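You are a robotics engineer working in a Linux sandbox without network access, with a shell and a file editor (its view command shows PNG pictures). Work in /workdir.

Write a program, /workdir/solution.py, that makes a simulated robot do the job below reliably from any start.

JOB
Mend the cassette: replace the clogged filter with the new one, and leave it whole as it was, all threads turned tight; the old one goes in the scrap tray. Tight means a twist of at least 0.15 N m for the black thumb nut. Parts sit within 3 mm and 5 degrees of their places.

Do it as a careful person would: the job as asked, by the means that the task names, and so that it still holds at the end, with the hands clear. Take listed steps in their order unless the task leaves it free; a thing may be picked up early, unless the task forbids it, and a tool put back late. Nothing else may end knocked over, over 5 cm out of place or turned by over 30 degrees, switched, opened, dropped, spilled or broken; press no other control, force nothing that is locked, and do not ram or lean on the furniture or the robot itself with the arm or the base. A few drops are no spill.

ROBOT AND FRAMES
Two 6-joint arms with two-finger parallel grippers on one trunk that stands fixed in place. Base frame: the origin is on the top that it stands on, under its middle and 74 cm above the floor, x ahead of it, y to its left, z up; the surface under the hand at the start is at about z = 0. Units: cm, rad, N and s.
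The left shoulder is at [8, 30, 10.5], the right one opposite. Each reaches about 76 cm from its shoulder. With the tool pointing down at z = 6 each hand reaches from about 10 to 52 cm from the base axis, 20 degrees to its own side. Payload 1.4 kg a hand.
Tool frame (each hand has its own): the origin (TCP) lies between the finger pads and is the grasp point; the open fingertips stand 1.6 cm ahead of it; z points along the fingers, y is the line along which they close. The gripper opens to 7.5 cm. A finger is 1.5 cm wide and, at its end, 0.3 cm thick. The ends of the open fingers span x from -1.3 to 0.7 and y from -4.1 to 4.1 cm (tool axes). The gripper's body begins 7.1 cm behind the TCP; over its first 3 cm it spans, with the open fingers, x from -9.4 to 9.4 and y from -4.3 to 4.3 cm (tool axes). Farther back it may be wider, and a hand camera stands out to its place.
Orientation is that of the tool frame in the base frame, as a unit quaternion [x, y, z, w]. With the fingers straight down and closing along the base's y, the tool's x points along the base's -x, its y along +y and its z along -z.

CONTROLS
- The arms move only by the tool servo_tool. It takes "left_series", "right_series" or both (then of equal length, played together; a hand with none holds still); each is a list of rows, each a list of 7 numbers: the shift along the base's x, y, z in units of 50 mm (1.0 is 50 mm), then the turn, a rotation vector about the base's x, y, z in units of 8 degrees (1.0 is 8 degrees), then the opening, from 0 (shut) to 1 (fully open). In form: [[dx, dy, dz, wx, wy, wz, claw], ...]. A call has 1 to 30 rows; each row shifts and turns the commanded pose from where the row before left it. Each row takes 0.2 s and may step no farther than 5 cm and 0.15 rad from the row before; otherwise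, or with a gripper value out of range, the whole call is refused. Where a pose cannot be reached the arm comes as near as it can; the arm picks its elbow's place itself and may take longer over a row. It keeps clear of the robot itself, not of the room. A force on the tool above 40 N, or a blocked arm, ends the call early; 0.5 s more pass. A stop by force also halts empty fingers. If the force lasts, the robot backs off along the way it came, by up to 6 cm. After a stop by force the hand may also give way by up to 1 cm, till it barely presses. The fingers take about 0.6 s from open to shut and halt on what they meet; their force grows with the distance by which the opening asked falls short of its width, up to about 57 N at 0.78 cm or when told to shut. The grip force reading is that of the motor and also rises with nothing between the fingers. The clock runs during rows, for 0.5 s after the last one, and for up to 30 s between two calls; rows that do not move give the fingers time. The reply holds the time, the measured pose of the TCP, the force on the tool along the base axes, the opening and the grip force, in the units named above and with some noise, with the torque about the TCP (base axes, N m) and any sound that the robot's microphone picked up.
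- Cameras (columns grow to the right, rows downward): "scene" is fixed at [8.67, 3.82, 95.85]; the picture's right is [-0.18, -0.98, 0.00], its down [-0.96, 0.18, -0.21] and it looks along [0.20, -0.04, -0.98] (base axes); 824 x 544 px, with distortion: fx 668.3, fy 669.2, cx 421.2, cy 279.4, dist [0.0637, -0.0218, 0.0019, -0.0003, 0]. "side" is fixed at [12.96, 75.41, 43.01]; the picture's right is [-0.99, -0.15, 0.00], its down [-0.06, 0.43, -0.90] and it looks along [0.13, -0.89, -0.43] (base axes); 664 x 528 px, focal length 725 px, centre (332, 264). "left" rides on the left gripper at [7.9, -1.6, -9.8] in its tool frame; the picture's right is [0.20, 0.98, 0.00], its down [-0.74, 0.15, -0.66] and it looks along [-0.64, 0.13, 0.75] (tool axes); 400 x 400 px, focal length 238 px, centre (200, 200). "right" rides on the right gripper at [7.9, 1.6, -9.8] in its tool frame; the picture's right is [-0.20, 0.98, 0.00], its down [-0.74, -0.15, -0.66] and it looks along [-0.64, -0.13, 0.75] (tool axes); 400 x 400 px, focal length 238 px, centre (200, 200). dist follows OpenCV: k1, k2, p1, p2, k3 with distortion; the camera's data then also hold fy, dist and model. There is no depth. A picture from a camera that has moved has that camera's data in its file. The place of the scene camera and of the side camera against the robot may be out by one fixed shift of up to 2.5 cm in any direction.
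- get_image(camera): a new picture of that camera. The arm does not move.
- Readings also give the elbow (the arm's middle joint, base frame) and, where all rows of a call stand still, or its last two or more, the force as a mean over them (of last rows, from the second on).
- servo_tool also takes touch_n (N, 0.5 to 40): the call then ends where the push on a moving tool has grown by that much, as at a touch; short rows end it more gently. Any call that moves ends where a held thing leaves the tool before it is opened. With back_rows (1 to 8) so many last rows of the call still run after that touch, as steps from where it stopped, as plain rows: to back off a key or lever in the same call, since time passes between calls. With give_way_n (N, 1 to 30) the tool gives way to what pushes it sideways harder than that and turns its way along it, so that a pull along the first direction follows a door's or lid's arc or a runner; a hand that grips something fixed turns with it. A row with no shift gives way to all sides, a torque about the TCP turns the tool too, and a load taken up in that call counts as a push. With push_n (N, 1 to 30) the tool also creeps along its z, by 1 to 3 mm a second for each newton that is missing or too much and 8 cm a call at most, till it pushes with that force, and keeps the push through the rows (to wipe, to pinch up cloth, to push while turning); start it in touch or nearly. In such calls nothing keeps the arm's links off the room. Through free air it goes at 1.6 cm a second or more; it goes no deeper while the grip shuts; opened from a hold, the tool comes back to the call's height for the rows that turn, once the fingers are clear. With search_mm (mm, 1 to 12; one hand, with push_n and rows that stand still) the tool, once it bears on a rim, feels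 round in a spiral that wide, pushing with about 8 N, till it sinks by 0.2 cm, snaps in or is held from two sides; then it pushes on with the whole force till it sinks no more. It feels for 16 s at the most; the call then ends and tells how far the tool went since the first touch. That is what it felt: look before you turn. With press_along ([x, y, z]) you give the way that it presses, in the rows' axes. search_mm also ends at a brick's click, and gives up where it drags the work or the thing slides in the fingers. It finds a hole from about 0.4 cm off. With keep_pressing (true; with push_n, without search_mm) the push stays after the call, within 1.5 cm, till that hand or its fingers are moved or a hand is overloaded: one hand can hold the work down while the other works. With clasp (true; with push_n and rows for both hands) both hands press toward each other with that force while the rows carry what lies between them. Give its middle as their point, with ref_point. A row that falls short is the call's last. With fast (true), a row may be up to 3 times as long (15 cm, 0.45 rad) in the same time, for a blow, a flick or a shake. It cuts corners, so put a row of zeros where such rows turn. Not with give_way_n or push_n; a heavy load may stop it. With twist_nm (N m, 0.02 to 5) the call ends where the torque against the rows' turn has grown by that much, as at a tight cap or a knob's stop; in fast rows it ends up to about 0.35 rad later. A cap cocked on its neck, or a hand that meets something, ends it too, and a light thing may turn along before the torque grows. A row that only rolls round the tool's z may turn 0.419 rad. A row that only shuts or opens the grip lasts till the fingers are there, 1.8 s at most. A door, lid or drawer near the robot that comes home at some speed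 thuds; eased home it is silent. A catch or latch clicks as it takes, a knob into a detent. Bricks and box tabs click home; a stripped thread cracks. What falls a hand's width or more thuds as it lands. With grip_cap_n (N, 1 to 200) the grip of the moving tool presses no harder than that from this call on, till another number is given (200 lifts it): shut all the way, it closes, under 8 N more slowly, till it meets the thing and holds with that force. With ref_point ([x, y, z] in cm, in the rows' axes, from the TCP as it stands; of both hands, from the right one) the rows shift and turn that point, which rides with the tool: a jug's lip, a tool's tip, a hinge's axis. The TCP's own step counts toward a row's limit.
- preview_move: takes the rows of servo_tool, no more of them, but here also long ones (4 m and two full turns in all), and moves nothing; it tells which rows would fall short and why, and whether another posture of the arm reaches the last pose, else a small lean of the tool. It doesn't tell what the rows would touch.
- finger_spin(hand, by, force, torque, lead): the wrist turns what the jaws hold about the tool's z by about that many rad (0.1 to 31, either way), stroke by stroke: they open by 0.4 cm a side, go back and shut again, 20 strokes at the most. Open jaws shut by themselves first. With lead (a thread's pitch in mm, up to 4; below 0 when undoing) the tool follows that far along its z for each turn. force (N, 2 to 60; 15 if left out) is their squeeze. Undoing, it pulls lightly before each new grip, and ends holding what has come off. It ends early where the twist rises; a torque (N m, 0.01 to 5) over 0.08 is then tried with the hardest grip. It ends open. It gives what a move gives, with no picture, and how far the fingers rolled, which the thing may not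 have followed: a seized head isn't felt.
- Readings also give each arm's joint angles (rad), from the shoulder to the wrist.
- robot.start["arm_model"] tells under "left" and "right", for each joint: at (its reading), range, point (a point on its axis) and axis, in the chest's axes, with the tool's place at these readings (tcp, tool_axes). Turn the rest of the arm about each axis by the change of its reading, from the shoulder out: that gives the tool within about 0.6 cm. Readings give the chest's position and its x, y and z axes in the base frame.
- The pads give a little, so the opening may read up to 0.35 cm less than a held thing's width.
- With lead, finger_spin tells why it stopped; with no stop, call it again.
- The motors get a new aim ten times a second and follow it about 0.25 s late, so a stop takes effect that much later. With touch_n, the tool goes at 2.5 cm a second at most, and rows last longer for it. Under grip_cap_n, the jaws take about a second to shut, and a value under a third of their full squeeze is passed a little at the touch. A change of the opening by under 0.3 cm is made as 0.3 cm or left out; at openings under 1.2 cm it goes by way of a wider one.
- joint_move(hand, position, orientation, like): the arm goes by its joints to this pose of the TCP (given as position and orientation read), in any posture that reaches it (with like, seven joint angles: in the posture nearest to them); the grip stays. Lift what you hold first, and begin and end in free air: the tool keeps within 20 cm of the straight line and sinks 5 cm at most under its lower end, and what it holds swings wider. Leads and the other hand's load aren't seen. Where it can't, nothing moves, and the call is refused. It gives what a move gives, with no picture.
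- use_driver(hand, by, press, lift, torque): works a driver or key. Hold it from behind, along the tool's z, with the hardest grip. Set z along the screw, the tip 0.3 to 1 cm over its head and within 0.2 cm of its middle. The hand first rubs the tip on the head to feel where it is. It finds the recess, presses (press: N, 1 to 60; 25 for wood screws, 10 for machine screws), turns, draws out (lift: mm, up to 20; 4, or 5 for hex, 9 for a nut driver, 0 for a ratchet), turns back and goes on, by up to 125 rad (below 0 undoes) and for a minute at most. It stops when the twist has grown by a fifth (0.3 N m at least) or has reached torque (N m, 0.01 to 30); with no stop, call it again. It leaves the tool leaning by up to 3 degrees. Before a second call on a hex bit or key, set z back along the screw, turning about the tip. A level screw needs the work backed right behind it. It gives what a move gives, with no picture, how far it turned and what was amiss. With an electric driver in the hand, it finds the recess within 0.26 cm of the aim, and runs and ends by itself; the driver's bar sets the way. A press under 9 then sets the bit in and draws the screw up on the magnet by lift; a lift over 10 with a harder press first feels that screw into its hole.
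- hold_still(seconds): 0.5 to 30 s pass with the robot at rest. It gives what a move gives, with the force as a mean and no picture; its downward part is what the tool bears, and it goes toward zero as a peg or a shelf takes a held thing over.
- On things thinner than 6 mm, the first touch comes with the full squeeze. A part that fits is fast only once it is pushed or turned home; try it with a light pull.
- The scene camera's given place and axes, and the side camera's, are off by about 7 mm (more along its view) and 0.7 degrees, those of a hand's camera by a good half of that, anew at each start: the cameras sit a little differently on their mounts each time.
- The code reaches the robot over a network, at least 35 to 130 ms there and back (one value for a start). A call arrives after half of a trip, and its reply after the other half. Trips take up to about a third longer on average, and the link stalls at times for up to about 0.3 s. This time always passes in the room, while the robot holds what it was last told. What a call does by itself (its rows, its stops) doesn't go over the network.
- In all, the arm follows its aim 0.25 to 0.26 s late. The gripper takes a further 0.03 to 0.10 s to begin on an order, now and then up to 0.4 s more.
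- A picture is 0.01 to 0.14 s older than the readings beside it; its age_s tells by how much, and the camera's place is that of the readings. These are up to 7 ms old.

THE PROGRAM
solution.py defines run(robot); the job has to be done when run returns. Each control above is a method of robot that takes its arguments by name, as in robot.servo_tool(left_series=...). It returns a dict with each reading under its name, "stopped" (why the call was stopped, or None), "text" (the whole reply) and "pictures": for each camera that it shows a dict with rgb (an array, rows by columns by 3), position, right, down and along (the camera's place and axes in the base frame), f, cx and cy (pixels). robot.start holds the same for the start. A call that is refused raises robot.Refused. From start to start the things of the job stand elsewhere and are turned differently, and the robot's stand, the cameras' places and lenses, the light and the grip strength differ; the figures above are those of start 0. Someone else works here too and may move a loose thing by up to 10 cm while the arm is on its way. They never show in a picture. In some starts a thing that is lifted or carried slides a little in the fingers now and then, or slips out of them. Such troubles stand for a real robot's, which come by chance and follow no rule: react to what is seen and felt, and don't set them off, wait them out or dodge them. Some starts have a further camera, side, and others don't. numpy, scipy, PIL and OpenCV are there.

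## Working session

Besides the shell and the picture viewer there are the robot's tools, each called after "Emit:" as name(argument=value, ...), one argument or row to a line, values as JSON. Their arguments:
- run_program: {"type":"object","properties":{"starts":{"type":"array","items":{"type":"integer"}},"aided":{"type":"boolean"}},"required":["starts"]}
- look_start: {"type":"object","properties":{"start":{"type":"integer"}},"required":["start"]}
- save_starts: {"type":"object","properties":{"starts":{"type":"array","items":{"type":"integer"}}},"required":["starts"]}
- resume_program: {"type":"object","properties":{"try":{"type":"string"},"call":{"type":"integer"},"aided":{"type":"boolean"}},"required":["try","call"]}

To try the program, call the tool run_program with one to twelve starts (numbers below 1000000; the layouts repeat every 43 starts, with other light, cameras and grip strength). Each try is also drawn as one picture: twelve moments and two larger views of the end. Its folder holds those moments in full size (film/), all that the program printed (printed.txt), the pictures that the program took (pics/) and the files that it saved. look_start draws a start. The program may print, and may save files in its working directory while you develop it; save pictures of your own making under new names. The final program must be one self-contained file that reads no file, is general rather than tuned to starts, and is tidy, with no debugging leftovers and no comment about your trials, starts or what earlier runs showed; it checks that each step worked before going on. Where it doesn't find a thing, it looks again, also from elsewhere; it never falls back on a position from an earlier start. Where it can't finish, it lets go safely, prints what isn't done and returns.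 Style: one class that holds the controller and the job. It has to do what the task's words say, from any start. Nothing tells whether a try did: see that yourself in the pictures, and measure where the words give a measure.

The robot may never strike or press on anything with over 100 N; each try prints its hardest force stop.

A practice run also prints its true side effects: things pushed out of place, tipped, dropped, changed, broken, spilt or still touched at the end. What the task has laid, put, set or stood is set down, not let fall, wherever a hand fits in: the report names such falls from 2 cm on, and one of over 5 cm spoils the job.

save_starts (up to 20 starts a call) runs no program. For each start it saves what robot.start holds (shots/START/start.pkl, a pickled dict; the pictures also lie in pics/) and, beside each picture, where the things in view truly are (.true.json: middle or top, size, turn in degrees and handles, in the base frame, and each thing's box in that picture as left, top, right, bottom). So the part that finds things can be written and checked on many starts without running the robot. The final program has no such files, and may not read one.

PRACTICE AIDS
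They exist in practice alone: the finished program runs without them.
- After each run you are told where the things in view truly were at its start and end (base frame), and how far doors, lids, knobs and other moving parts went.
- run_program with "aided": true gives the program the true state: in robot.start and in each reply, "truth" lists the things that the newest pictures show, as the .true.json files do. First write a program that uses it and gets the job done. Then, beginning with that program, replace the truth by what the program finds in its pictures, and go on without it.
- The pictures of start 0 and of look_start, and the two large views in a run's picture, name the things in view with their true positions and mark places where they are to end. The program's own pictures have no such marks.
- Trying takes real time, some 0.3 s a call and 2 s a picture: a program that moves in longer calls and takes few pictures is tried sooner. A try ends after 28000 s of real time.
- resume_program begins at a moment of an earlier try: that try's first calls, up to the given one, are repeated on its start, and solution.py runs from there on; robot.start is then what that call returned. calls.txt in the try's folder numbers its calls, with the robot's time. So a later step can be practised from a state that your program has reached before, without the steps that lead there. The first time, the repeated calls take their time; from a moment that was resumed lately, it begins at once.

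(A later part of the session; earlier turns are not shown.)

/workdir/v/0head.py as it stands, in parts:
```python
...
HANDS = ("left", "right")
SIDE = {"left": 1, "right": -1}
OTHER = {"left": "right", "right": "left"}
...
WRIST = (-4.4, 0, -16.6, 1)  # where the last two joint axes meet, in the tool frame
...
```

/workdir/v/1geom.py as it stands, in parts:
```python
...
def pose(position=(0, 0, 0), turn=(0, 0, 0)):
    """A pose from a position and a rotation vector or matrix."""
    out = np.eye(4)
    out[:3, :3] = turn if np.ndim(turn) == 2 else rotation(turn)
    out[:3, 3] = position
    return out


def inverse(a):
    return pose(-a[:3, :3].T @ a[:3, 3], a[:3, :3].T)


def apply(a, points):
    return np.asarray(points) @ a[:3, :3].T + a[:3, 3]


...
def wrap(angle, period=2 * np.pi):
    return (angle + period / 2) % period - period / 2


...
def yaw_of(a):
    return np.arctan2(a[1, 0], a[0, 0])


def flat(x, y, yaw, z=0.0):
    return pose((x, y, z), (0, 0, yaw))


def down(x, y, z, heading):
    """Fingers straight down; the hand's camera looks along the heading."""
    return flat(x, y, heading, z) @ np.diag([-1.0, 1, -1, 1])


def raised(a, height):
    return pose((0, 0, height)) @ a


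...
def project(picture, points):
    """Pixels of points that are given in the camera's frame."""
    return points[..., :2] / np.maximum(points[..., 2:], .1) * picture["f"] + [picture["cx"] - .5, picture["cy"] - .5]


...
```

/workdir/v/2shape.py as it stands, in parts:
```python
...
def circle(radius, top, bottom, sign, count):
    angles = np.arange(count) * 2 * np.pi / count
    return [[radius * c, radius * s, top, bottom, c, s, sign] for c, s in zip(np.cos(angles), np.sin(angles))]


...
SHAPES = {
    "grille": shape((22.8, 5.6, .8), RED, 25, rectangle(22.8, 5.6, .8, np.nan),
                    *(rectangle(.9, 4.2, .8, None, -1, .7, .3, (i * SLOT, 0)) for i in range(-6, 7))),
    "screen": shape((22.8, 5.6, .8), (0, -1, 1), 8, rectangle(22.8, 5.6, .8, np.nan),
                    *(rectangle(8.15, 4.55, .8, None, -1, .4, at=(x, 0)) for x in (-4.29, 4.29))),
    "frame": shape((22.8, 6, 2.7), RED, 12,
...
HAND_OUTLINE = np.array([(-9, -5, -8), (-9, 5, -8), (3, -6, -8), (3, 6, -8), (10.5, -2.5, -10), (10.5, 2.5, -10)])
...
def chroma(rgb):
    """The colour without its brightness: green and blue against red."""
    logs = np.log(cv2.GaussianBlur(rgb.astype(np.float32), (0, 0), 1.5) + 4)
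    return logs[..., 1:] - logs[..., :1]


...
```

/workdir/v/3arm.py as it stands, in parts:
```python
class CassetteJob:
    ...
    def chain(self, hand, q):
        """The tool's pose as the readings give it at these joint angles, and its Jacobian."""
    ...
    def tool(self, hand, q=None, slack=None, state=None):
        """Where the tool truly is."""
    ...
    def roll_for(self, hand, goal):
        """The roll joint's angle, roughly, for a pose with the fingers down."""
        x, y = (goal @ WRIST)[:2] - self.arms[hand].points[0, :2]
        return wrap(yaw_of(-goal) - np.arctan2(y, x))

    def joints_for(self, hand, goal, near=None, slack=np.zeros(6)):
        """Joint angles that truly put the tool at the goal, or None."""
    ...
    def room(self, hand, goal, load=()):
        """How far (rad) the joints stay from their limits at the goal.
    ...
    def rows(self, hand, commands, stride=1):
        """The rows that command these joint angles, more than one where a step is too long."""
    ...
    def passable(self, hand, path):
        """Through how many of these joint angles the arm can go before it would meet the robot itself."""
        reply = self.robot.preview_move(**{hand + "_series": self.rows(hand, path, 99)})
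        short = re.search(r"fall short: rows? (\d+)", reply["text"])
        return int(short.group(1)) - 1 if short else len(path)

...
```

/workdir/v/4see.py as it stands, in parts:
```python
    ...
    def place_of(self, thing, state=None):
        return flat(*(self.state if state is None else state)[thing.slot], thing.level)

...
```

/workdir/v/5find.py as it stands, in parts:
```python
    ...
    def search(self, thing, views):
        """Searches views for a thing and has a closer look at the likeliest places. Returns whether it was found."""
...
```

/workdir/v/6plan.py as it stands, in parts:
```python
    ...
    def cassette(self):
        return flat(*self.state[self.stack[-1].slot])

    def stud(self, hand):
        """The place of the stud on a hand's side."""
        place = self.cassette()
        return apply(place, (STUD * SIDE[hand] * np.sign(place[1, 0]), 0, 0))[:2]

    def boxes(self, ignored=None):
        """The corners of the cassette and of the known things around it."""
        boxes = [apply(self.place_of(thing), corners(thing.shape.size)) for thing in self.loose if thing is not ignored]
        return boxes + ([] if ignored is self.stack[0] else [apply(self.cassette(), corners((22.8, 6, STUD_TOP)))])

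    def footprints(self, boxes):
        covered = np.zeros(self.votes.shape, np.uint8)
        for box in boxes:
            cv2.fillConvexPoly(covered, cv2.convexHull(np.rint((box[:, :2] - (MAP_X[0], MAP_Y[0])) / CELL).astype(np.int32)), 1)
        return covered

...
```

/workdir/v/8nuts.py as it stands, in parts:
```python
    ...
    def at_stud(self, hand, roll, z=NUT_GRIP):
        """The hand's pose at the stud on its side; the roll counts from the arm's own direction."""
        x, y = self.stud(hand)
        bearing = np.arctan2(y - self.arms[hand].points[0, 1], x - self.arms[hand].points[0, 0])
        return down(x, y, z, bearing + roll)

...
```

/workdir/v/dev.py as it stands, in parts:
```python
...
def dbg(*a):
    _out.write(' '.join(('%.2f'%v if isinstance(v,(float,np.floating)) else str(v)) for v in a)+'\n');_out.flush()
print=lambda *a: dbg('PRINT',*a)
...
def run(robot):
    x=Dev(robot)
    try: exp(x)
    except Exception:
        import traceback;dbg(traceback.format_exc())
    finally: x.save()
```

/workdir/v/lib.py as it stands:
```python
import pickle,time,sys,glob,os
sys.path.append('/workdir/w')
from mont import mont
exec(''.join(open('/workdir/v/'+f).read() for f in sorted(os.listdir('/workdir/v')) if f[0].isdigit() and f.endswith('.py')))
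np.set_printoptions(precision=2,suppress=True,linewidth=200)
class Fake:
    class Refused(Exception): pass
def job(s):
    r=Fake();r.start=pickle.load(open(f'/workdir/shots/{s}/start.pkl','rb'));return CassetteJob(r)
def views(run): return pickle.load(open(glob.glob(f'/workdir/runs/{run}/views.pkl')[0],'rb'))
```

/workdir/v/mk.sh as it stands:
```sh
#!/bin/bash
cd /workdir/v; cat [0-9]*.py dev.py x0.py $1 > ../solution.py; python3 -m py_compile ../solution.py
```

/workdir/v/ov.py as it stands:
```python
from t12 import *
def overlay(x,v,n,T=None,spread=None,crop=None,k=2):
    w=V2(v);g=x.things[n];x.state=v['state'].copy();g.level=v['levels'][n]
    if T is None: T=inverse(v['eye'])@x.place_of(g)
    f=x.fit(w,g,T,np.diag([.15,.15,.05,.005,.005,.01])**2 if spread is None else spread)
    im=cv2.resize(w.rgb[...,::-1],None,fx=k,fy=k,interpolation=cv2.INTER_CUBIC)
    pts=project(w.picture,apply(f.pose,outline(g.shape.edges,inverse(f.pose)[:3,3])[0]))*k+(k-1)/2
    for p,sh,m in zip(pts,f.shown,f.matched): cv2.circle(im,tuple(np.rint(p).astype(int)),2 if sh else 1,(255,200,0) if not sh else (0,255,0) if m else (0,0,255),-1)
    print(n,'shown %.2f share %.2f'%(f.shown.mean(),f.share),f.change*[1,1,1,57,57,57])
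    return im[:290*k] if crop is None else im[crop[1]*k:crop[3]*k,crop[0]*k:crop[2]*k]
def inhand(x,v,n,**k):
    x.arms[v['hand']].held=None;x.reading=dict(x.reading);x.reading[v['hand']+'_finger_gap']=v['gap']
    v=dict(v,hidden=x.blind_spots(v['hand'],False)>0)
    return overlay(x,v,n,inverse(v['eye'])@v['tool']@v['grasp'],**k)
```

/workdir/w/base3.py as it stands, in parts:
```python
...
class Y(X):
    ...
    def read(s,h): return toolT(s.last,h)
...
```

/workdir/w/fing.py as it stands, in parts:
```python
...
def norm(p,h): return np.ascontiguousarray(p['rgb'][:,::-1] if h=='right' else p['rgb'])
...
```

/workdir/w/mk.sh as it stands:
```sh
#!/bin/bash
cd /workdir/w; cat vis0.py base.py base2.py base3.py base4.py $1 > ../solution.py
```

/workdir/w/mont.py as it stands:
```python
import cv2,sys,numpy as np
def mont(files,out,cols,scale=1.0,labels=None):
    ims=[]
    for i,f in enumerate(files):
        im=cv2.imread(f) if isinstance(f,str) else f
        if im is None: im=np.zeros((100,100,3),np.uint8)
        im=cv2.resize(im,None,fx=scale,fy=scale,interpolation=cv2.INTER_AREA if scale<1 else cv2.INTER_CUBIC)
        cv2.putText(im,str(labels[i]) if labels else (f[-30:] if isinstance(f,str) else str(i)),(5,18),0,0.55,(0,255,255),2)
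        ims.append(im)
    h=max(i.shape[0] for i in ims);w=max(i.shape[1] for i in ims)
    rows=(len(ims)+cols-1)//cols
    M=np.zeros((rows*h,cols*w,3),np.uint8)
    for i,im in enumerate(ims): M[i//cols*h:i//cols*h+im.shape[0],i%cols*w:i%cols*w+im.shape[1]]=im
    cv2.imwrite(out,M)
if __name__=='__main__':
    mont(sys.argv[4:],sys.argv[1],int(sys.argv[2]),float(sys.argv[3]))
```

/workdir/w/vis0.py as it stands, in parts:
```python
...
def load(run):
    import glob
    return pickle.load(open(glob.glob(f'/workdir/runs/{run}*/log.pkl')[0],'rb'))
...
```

View /workdir/v/a.png

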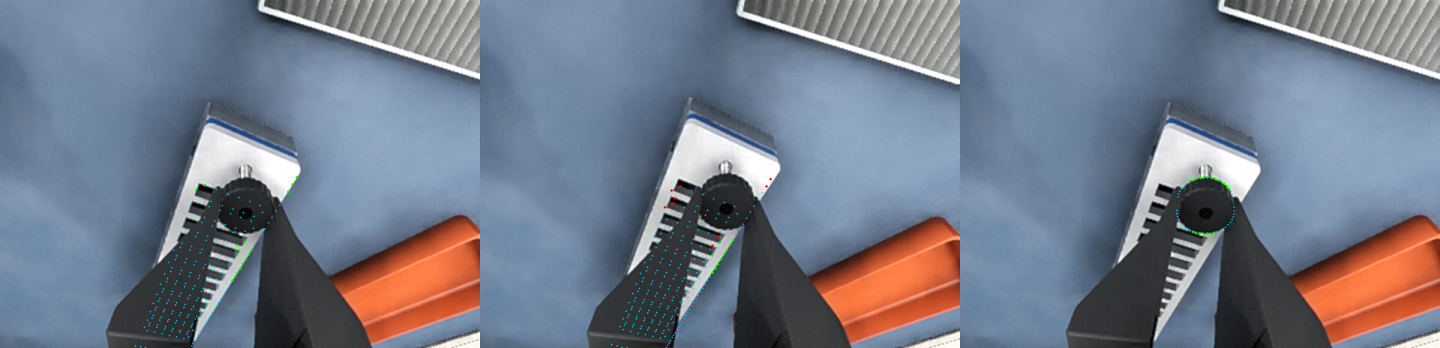

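```bash
cd /workdir/v; cat >> lib.py <<'EOF'
D6=np.array([1,1,1,57.3,57.3,57.3])
def xyt(T): return np.r_[T[:3,3],np.degrees(yaw_of(T))]
def at(run,name):
    M=pickle.load(open(f'/workdir/runs/{run}/marks.pkl','rb'));d=M[[k for k in M if name in k][0]]
    x=job(int(run.split('start')[1])%43);x.__dict__.update(d['job'])
    for n,t in x.things.items(): t.shape=SHAPES[n]
    return x
def mapimg(x,k=3):
    im=np.dstack([np.where(x.votes>0,200,np.where(x.votes<0,60,120))]*3).astype(np.uint8)
    im[x.footprints(x.boxes())>0]=(0,0,255)
    return cv2.resize(np.ascontiguousarray(im.transpose(1,0,2)[::-1,::-1])[20:,30:-30],None,fx=k,fy=k,interpolation=0)
EOF
for s in 2 23; do sed -n '/^discard/,/PRINT/p' ../runs/029_start$s/dbg.txt | head -32 | grep -v -E "settle|descend" | cut -c1-130; done; python3 - <<'EOF'
from lib import *
for s in (2,23):
    x=at(f'029_start{s}','off the screen');t=x.things['tray'];f=x.things['clogged filter']
    print(xyt(x.place_of(t)),[a.bound for a in x.arms.values()])
    for turn in (0,np.pi):
        g=x.place_of(t)@flat(0,0,turn,.4)@down(0,0,2,0);print([round(x.room('right',raised(g,z)),2) for z in(0,3,6.4)],x.roll_for('right',g),np.linalg.norm(apply(g,HAND_OUTLINE)[:,:2]-(6,-30),axis=1).min(),apply(g,HAND_OUTLINE)[:,1].min())
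cv2.imwrite('a.png',np.vstack([np.hstack([mapimg(at(f'029_start{s}','off the left'),2) for s in ss]) for ss in((1,2),(3,23),(29,26))]))
EOF
grep -h -B7 "right nut is not free" ../runs/029_start{1,2,3,23,29}/dbg.txt | grep parking_place
```

```text
discard clogged filter @ 320 600.30
 take clogged filter .. @ 320 600.30
     learn 55 shown 0.94 share 0.97 u 3 [ 0.22 -0.05  0.03  0.05 -0.19  0.15]
  recognise view clogged filter -> 0.20
  grasp right [ 21.88  -4.99   3.1  -88.03] 5 20 @ 324 609.60
    grasp 56 True [ 0.06 -0.03  0.01  0.11 -0.39 -0.53]
 find tray right @ 334 627.10
  locate right tray @ 334 627.10
  locate left tray @ 334 627.10
  search tray .. @ 334 627.10
   locate left tray @ 354 657.50
    recognise view tray -> None
       learn 67 shown 0.61 share 0.89 u 12 [ 6.01  0.68  0.26  0.4  -0.31  0.01]
    recognise view tray -> 5.79
    recognise view tray -> None
 take clogged filter .. @ 360 665.90
  park clogged filter @ 360 665.90
   parking_place clogged filter .. .. 1.20 -> None
PRINT Trying again: there is no room to put the clogged filter down.
discard clogged filter @ 360 665.90
 take clogged filter .. @ 360 665.90
  park clogged filter @ 360 665.90
   parking_place clogged filter .. .. 1.20 -> None
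PRINT Trying again: there is no room to put the clogged filter down.
discard clogged filter @ 360 665.90
 take clogged filter .. @ 360 665.90
  park clogged filter @ 360 665.90
   parking_place clogged filter .. .. 1.20 -> None
PRINT Trying again: there is no room to put the clogged filter down.
discard clogged filter @ 386 680.60
 take clogged filter .. @ 386 680.60
     learn 71 shown 0.82 share 0.99 u 4 [-0.54 -0.05 -0.08 -0.05  0.23  0.01]
  recognise view clogged filter -> 0.44
  grasp left [27.78 -8.69  3.1  91.25] 5 20 @ 390 689.30
    grasp 72 True [ 0.22  0.02 -0.2   0.14  0.61 -0.15]
 find tray left @ 401 709.30
  locate left tray @ 401 709.30
  locate right tray @ 401 709.30
  search tray .. @ 401 709.30
   locate right tray @ 420 739.80
       learn 82 shown 0.92 share 0.96 u 3 [-0.08 -0.17  0.14  0.05 -0.4   0.13]
    recognise view tray -> 0.29
 take clogged filter .. @ 422 741.80
  park clogged filter @ 422 741.80
   parking_place clogged filter .. .. 1.20 -> None
PRINT Trying again: there is no room to put the clogged filter down.
discard clogged filter @ 422 741.80
 take clogged filter .. @ 422 741.80
  park clogged filter @ 422 741.80
   parking_place clogged filter .. .. 1.20 -> None
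PRINT Trying again: there is no room to put the clogged filter down.
discard clogged filter @ 422 741.80
 take clogged filter .. @ 422 741.80
  park clogged filter @ 422 741.80
   parking_place clogged filter .. .. 1.20 -> None
PRINT Trying again: there is no room to put the clogged filter down.
discard clogged filter @ 422 741.80
 take clogged filter .. @ 422 741.80
[ 27.18 -28.13   0.   -19.74] [np.float64(59.0), np.float64(45.5)]
[np.float64(0.6), np.float64(0.48), np.float64(0.34)] -0.3584923256661252 10.888189348207472 -35.87647237736815
[np.float64(-0.54), np.float64(-0.54), np.float64(-0.55)] 2.6042508916467195 11.017829063209401 -34.79115031281967
[31.13 50.99  0.    3.87] [np.float64(60.5), np.float64(57.0)]
[-1.0, -1.0, -1.0] -1.1549180791266371 78.12186101102371 44.80034589992461
[-1.0, -1.0, -1.0] 1.88991646645795 77.17427385900814 45.20504778823619
 parking_place right nut .. .. 1.20 -> [ 26.   -40.     0.    51.29]
 parking_place right nut .. .. 1.20 -> [ 31.   -18.     0.    42.52]
 parking_place right nut .. .. 1.20 -> [ 30.   -34.     0.    51.62]
 parking_place right nut .. .. 1.20 -> [ 30.   -31.     0.    26.54]
 parking_place right nut .. .. 1.20 -> [ 19.   -10.     0.    53.37]
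```

View /workdir/v/a.png

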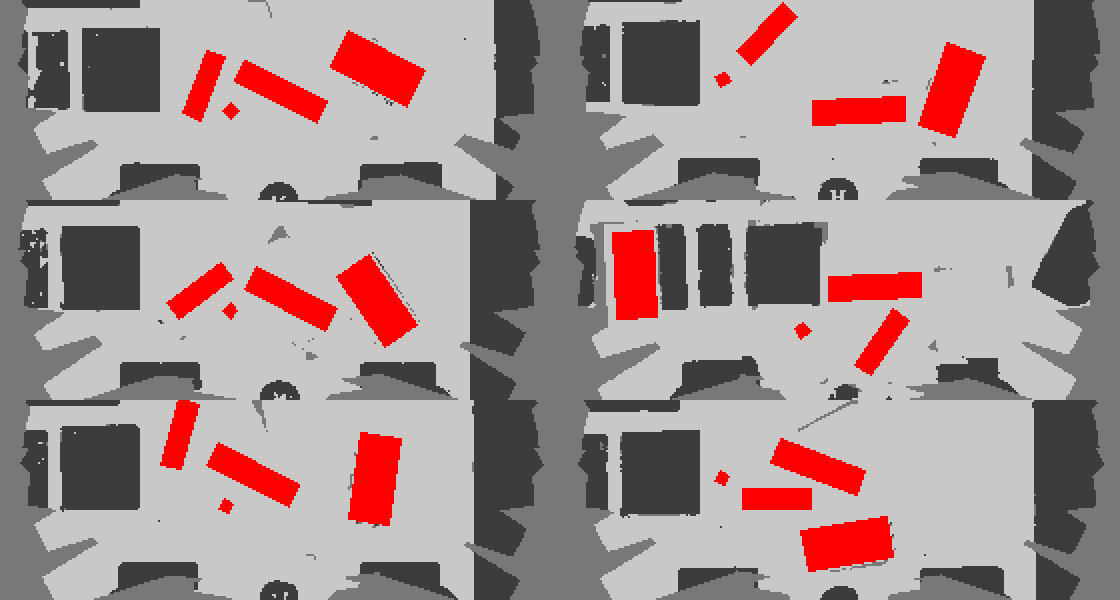

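```bash
cd /workdir/v; cat t12.py | head -8; python3 - <<'EOF'
from ov import *
import re
ims=[]
for s in (1,2,3,29):
    L=open(f'/workdir/runs/029_start{s}/dbg.txt').read().split('\n');i=[k for k,l in enumerate(L) if 'right nut is not free' in l][0]
    n=int(L[i-1].split()[1]);P=[l for l in L[:i] if 'parking_place' in l][-1];P=np.array(re.findall(r'-?[\d.]+',P.split('->')[1]),float)
    x=at(f'029_start{s}','off the left');v=views(f'029_start{s}')[n];x.state=v['state']
    u=np.linalg.norm((chroma(v['picture']['rgb'])-x.arms['right'].table_colour)/(.09,.13),axis=2)
    im=v['picture']['rgb'][...,::-1].copy();im[(u>1)&(np.indices(u.shape).sum(0)%4==0)]=(0,0,255);im[v['hidden']&(np.indices(u.shape).sum(0)%4==2)]=(0,255,0)
    p=project(v['picture'],apply(inverse(v['eye']),[P[0],P[1],0]));cv2.circle(im,tuple(p.astype(int)),12,(0,255,255),2);ims.append(im[:320])
cv2.imwrite('a.png',np.hstack(ims))
EOF
```

```text
from lib import *
from lay import truth
def V2(v): return SimpleNamespace(hand=v['hand'],picture=v['picture'],rgb=v['picture']['rgb'],hidden=v['hidden'],q=v['q'],slack=v['slack'])
def tp(s,n):
    t=truth(s)[{'tray':'scrap tray'}.get(n,n)];return flat(*t['centre'][:2],np.radians(t['yaw']+(90 if 'tray' in n else 0)))
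if __name__=='__main__':
  for s in map(int,sys.argv[2:]):
    x=job(s);V=views(f'{sys.argv[1]}_start{s}');x.things['grille'].level=3.5
```

View /workdir/v/a.png

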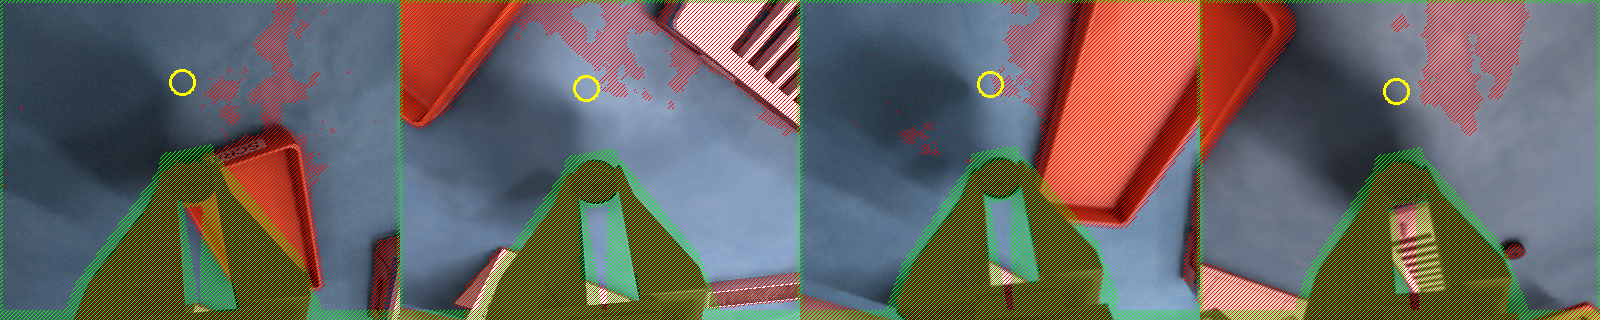

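```bash
cd /workdir/v; cat > x12.py <<'EOF'
RESUME=None
def exp(x):
    g=x.stack[-1]
    for a in x.arms.values(): a.bound=99
    for P in [(27,0,-112),(20,1.4,-80),(33,-7,-66),(21,.6,-72),(35,4,-89),(24.6,-2.4,-118),(27,-9,-89)]:
      x.state[g.slot]=P[0],P[1],np.radians(P[2])
      for h in HANDS:
        t=OTHER[h];out=x.stud(h)-x.cassette()[:2,3];out=np.r_[out/10,0];ho=np.arctan2(out[1],out[0]);row=[]
        for tag,hd,pitch in(('out',ho,0),('outL',ho,.3),('inL',ho+np.pi,-.3),('perp',ho-SIDE[h]*np.pi/2,0),('diagL',ho-SIDE[h]*.9,.3)):
            roll=np.clip(wrap(hd-yaw_of(-x.at_stud(h,0))),-1.9,1.9)
            H=x.at_stud(h,roll)@pose(turn=(0,pitch,0))
            if (H@WRIST)[:3]@out<(x.at_stud(h,roll)@WRIST)[:3]@out-.01: H=x.at_stud(h,roll)@pose(turn=(0,-pitch,0));tag+='-'
            qh=x.joints_for(h,H);qh2=x.joints_for(h,pose(-10*out)@H,qh)
            if qh is None or x.room(h,H)<0: row.append(tag+':no');continue
            res=[]
            for r in(-2,-1,0,1,2):
                qt=x.joints_for(t,x.at_stud(t,r));qt2=x.joints_for(t,pose(10*out)@x.at_stud(t,r),qt)
                A=x.rows(h,[qh],99);B=x.rows(t,[qt],99);z=[0]*6+[1]
                o=x.robot.preview_move(**{h+'_series':A+[z,z],t+'_series':[z]+B+[[*map(float,2*out),0,0,0,1]]})
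                m=re.search(r'row (\d): (.*?); short by ([\d.]+) cm',o['text'])
                res.append('.' if not m else ('%.0f'%(10-float(m.group(3))) if m.group(1)=='3' else 'X'+m.group(1))+('' if 'other arm' in m.group(2) else 'j'))
            row.append(tag+':'+','.join(res))
        dbg(P,'holder',h[0],*row)
EOF
./mk.sh x12.py
```

```text
(no output)
```

Emit:
run_program(
  starts=[0],
  aided=true,
)

```text
start 0: the program ran to its end; ended at 37 s after 350 calls; force stops 0; side effects: none; picture: runs/030_start0/film.png
truly, at the start (base frame, cm): cassette frame middle [27.4, 0.0, 2.8], turned -112.0 degrees; carbon pad middle [27.4, 0.0, 0.7], turned -112.0 degrees; new filter middle [32.1, 24.4, 0.8], turned -151.0 degrees; dust screen middle [27.4, 0.0, 3.1], turned -112.0 degrees; grille middle [27.4, 0.0, 3.9], turned -112.0 degrees; black thumb nut middle [31.2, 9.3, 5.0], turned -112.0 degrees; black thumb nut middle [23.5, -9.2, 5.0], turned -112.0 degrees; clogged filter middle [27.4, 0.0, 1.9], turned -112.0 degrees; scrap tray top [33.5, -22.3, 0.4], turned -94.0 degrees; scrap tray middle [33.5, -22.3, 1.4], turned -94.0 degrees; battery lid middle [33.7, 44.2, 1.7], turned -90.0 degrees; parts board middle [27.9, 49.2, 0.8], turned -90.0 degrees; circuit board middle [30.9, 54.3, 2.1], turned -92.0 degrees; filter cassette leaflet middle [60.8, 6.0, 13.3], turned -92.0 degrees; key mat middle [21.1, 54.4, 1.2], turned -90.0 degrees; remote control leaflet middle [53.3, 66.0, 13.3], turned -90.0 degrees
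truly, at the end (base frame, cm): cassette frame middle [27.4, 0.0, 2.8], turned -112.0 degrees; carbon pad middle [27.4, 0.0, 0.7], turned -112.0 degrees; new filter middle [32.1, 24.4, 0.8], turned -151.0 degrees; dust screen middle [27.4, 0.0, 3.1], turned -112.0 degrees; grille middle [27.4, 0.0, 3.9], turned -112.0 degrees; black thumb nut middle [31.2, 9.3, 5.0], turned -112.0 degrees; black thumb nut middle [23.5, -9.2, 5.0], turned -112.0 degrees; clogged filter middle [27.4, 0.0, 1.9], turned -112.0 degrees; scrap tray top [33.5, -22.3, 0.4], turned -94.0 degrees; scrap tray middle [33.5, -22.3, 1.4], turned -94.0 degrees; battery lid middle [33.7, 44.2, 1.7], turned -90.0 degrees; parts board middle [27.9, 49.2, 0.8], turned -90.0 degrees; circuit board middle [30.9, 54.3, 2.1], turned -92.0 degrees; filter cassette leaflet middle [60.8, 6.0, 13.3], turned -92.0 degrees; key mat middle [21.1, 54.4, 1.2], turned -90.0 degrees; remote control leaflet middle [53.3, 66.0, 13.3], turned -90.0 degrees
```

```bash
cd /workdir; cut -c1-250 runs/030_start0/dbg.txt
```

```text
(27, 0, -112) holder l out:.,10,7,8,. outL:.,.,2,3,. inL:.,5,3,4,9 perp:8,6,2,7,. diagL:.,.,9,2,6
(27, 0, -112) holder r out:5,3,8,.,6j outL:8,9,8,.,6j inL:1,2,7,.,6j perp:4,0,5,9,6j diagL:8,9,8,.,6j
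(20, 1.4, -80) holder l out:8j,7,2,2,9 outL:8j,.,9,7,5 inL:8,8,2,X2,2 perp:6,4,X2,0,7 diagL:8j,.,9,8,5
(20, 1.4, -80) holder r out:.,7,5,7,. outL:5,1,8,.,. inL:8,3,X2,3,6 perp:.,5,2,4,9 diagL:5,2,9,.,.
(33, -7, -66) holder l out:6j,.,9,6,4 outL:6j,.,.,7,8 inL:6j,.,8,4,3 perp:6j,.,7,2,2 diagL:6j,.,.,7,8
(33, -7, -66) holder r out:.,8,7,.,. outL:.,3,2,.,. inL:8,4,3,7,. perp:.,7,2,5,9 diagL:6,2,8j,.,.
(21, 0.6, -72) holder l out:7j,8,4,-0,5 outL:6j,.,6,8,8 inL:7j,9,5,0,0 perp:7j,6,2,X2,4 diagL:6j,.,6,8,8
(21, 0.6, -72) holder r out:.,8,6,8,. outL:.,3,1,.,. inL:9,4,1,3,7 perp:.,.,3,5,9 diagL:6,2,9,.,.
(35, 4, -89) holder l out:9j,.,7,7,10 outL:9j,.,9j,5,4 inL:9j,8,3,2,6 perp:9j,7,4,3,7 diagL:9j,.,9j,8,8
(35, 4, -89) holder r out:9,5,7,.,8j outL:5,7,.,.,8j inL:5,1,6,.,7j perp:7,4,3,7,7j diagL:8,8,.,.,7j
(24.6, -2.4, -118) holder l out:.,9,6,8,. outL:.,.,0,.,. inL:9,5,3,5,9 perp:8,4,2,.,. diagL:.,10,8,2,7
(24.6, -2.4, -118) holder r out:3,3,7,.,6j outL:9,8,7,.,6j inL:2,3,7,.,6j perp:2,0,5,9,6j diagL:9,8,7,.,6j
(27, -9, -89) holder l out:6j,.,7,3,8 outL:6j,.,10,7,6 inL:6j,10,5,1,2 perp:6j,7,3,X2,6 diagL:6j,.,9,8,8
(27, -9, -89) holder r out:.,6,7,.,. outL:5,2,8,.,. inL:7,4,2,5,10 perp:.,4,4,7,. diagL:5,8,9,.,.
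```

```bash
cd /workdir/v; python3 - <<'EOF'
from lib import *
x=job(0);a=x.arms['left'];print(a.points,a.axes,a.tool[:3,3],np.degrees(a.limits).T)
im=cv2.imread('/workdir/start0/pics/000_side.png');p=x.robot.start['pictures']['side']
C=pose(p['position'],np.array([p['right'],p['down'],p['along']]).T)
for P in list(a.points)+[a.tool[:3,3]]+list(apply(a.tool,HAND_OUTLINE)):
    cv2.circle(im,tuple(project(p,apply(inverse(C),P)).astype(int)),4,(0,0,255),-1)
f=sorted(glob.glob('/workdir/runs/029_start39/film/*'))[-1];b=cv2.imread(f);print(b.shape)
cv2.imwrite('a.png',np.hstack([im,cv2.resize(b,(800,528))]))
EOF
```

```text
[[ 6.01 30.    6.42]
 [ 8.01 29.98 10.51]
 [19.15 29.88 34.45]
 [44.35 29.67 35.56]
 [48.24 29.63 28.14]
 [44.26 29.62 24.64]] [[ 0.    0.   -1.  ]
 [ 0.01  1.    0.  ]
 [ 0.01  1.    0.  ]
 [ 0.01  1.    0.  ]
 [ 1.   -0.01 -0.01]
 [ 0.01  0.01  1.  ]] [39.76 29.43 11.57] [[-148.  -88.    2.  -88.    2. -118.]
 [ 173.  118.  175.   88.  178.  118.]]
(400, 640, 3)
```

View /workdir/v/a.png

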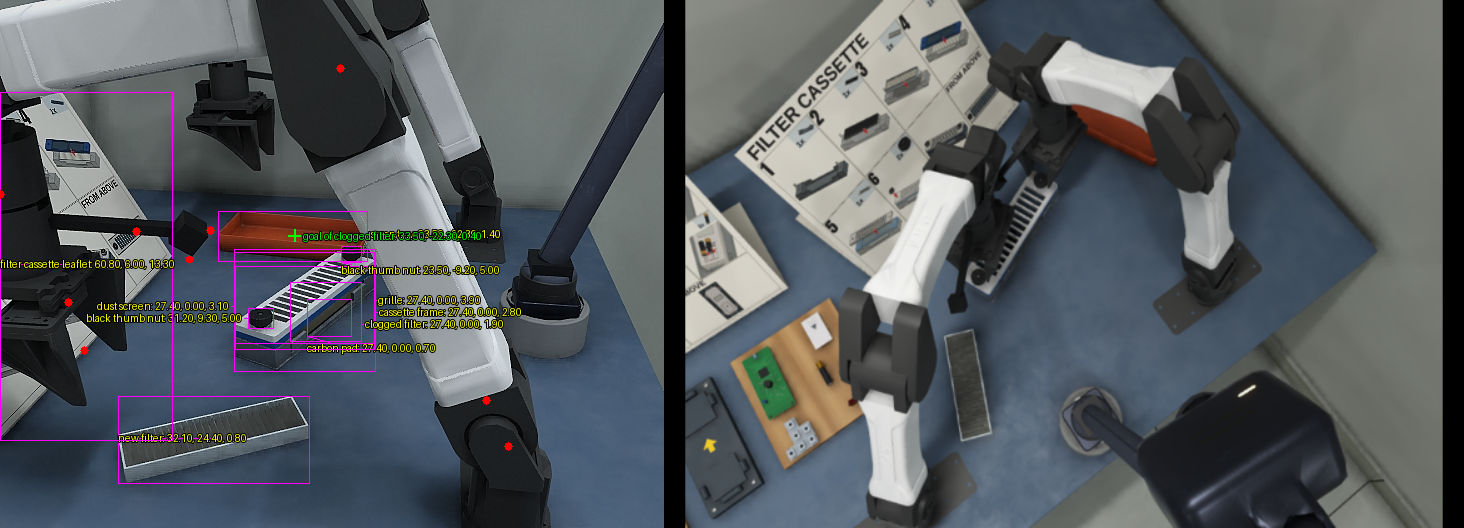

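```bash
cd /workdir/v; cat > x12.py <<'EOF'
RESUME=None
def exp(x):
    g=x.stack[-1];rng=np.random.default_rng(0);out=[]
    for a in x.arms.values(): a.bound=99
    while len(out)<700:
        c=np.array([rng.uniform(20,34),rng.uniform(-8,8)]);a=rng.uniform(1.1,2.05);u=np.array([np.cos(a),np.sin(a),0]);d=rng.uniform(5.5,10.5);Q={};R={}
        for h in HANDS:
            p=c+u[:2]*d*SIDE[h];b=p-x.arms[h].points[0,:2]
            T=down(*p,rng.choice([6.15,6.15,8.8]),np.arctan2(b[1],b[0])+rng.uniform(-2,2))
            if x.room(h,T)<.05 or x.room(h,pose(7*u*SIDE[h])@T)<.05: break
            Q[h]=x.joints_for(h,T);R[h+'_series']=x.rows(h,[x.joints_for(h,pose(7*u*SIDE[h])@T),Q[h]],99)
        else:
            o=x.robot.preview_move(**R);out.append((Q,o['text']))
    pickle.dump(out,open('pairs.pkl','wb'))
EOF
./mk.sh x12.py
```

```text
(no output)
```

Emit:
run_program(
  starts=[0],
  aided=true,
)

```text
start 0: the program ran to its end; ended at 78 s after 700 calls; force stops 0; side effects: none; picture: runs/031_start0/film.png
truly, at the start (base frame, cm): cassette frame middle [27.4, 0.0, 2.8], turned -112.0 degrees; carbon pad middle [27.4, 0.0, 0.7], turned -112.0 degrees; new filter middle [32.1, 24.4, 0.8], turned -151.0 degrees; dust screen middle [27.4, 0.0, 3.1], turned -112.0 degrees; grille middle [27.4, 0.0, 3.9], turned -112.0 degrees; black thumb nut middle [31.2, 9.3, 5.0], turned -112.0 degrees; black thumb nut middle [23.5, -9.2, 5.0], turned -112.0 degrees; clogged filter middle [27.4, 0.0, 1.9], turned -112.0 degrees; scrap tray top [33.5, -22.3, 0.4], turned -94.0 degrees; scrap tray middle [33.5, -22.3, 1.4], turned -94.0 degrees; battery lid middle [33.7, 44.2, 1.7], turned -90.0 degrees; parts board middle [27.9, 49.2, 0.8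], turned -90.0 degrees; circuit board middle [30.9, 54.3, 2.1], turned -92.0 degrees; filter cassette leaflet middle [60.8, 6.0, 13.3], turned -92.0 degrees; key mat middle [21.1, 54.4, 1.2], turned -90.0 degrees; remote control leaflet middle [53.3, 66.0, 13.3], turned -90.0 degrees
truly, at the end (base frame, cm): cassette frame middle [27.4, 0.0, 2.8], turned -112.0 degrees; carbon pad middle [27.4, 0.0, 0.7], turned -112.0 degrees; new filter middle [32.1, 24.4, 0.8], turned -151.0 degrees; dust screen middle [27.4, 0.0, 3.1], turned -112.0 degrees; grille middle [27.4, 0.0, 3.9], turned -112.0 degrees; black thumb nut middle [31.2, 9.3, 5.0], turned -112.0 degrees; black thumb nut middle [23.5, -9.2, 5.0], turned -112.0 degrees; clogged filter middle [27.4, 0.0, 1.9], turned -112.0 degrees; scrap tray top [33.5, -22.3, 0.4], turned -94.0 degrees; scrap tray middle [33.5, -22.3, 1.4], turned -94.0 degrees; battery lid middle [33.7, 44.2, 1.7], turned -90.0 degrees; parts board middle [27.9, 49.2, 0.8], turned -90.0 degrees; circuit board middle [30.9, 54.3, 2.1], turned -92.0 degrees; filter cassette leaflet middle [60.8, 6.0, 13.3], turned -92.0 degrees; key mat middle [21.1, 54.4, 1.2], turned -90.0 degrees; remote control leaflet middle [53.3, 66.0, 13.3], turned -90.0 degrees
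```

```bash
cd /workdir/v; cat > t18.py <<'EOF'
from lib import *
from scipy.optimize import minimize
x=job(0);D=pickle.load(open('/workdir/runs/031_start0/pairs.pkl','rb'))
import collections;print(collections.Counter(re.sub(r'[\d.]+ (cm|rad)','',t)[:95] for _,t in D).most_common(5))
D=[(Q,'other arm' in t) for Q,t in D if 'other arm' in t or 'fall short' not in t];y=np.array([d[1] for d in D])
F={h:np.array([x.chain(h,Q[h])[0] for Q,_ in D]) for h in HANDS}
def balls(h,p):
    T=F[h];W=(T@WRIST)[:,:3];o=W-x.arms[h].points[0];o[:,2]=0;o/=np.linalg.norm(o,axis=1)[:,None]
    tool=lambda *v:(T@np.array([*v,1]))[:,:3]
    B=[(tool(p[0],0,-9),p[1]),(tool(p[2],-1.6*SIDE[h],-10.5),p[3]),(W+p[4]*o,p[5]),(W+p[6]*o+(0,0,7),p[7]),(tool(3,-SIDE[h],-11),p[8]),(tool(-4.4,0,-13),p[9])]
    return np.stack([b[0] for b in B],1),np.array([b[1] for b in B])
def gap(p):
    (A,r),(B,s)=balls('left',p),balls('right',p)
    return (np.linalg.norm(A[:,:,None]-B[:,None],axis=3)-r[:,None]-s).min((1,2))
p0=np.array([-4.4,5.5,8.6,2.5,4,4,2,4.5,1.5,3.5])
f=lambda p:np.logaddexp(0,np.where(y,1,-1)*gap(p)/.4).sum()+.3*((p-p0)**2).sum()
r=minimize(f,p0,method='Powell');print(len(y),y.mean())
for p in (p0,r.x):
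    g=gap(p);print(p,((g<0)!=y).sum(),np.sort(g[y])[-8:],np.sort(g[~y])[:8])
EOF
python3 t18.py
```

```text
[('every row is in reach', 402), ('left hand would fall short: row 2 (row 2: the arm would meet the other arm; short by  and ; ano', 291), ('right hand would fall short: row 2 (row 2: the arm would meet the other arm; short by  and ; an', 7)]
700 0.4257142857142857
[-4.4  5.5  8.6  2.5  4.   4.   2.   4.5  1.5  3.5] 160 [1.78 1.79 1.82 1.89 1.98 2.11 2.3  2.55] [-6.7  -6.41 -6.36 -6.3  -6.26 -5.78 -5.71 -5.46]
[-2.41  4.53  3.85  2.23  7.69  2.45 -3.38  5.54  1.85  2.74] 111 [1.5  1.57 1.58 1.63 1.7  1.76 2.13 2.38] [-3.35 -2.99 -2.89 -2.8  -2.17 -1.74 -1.62 -1.61]
```

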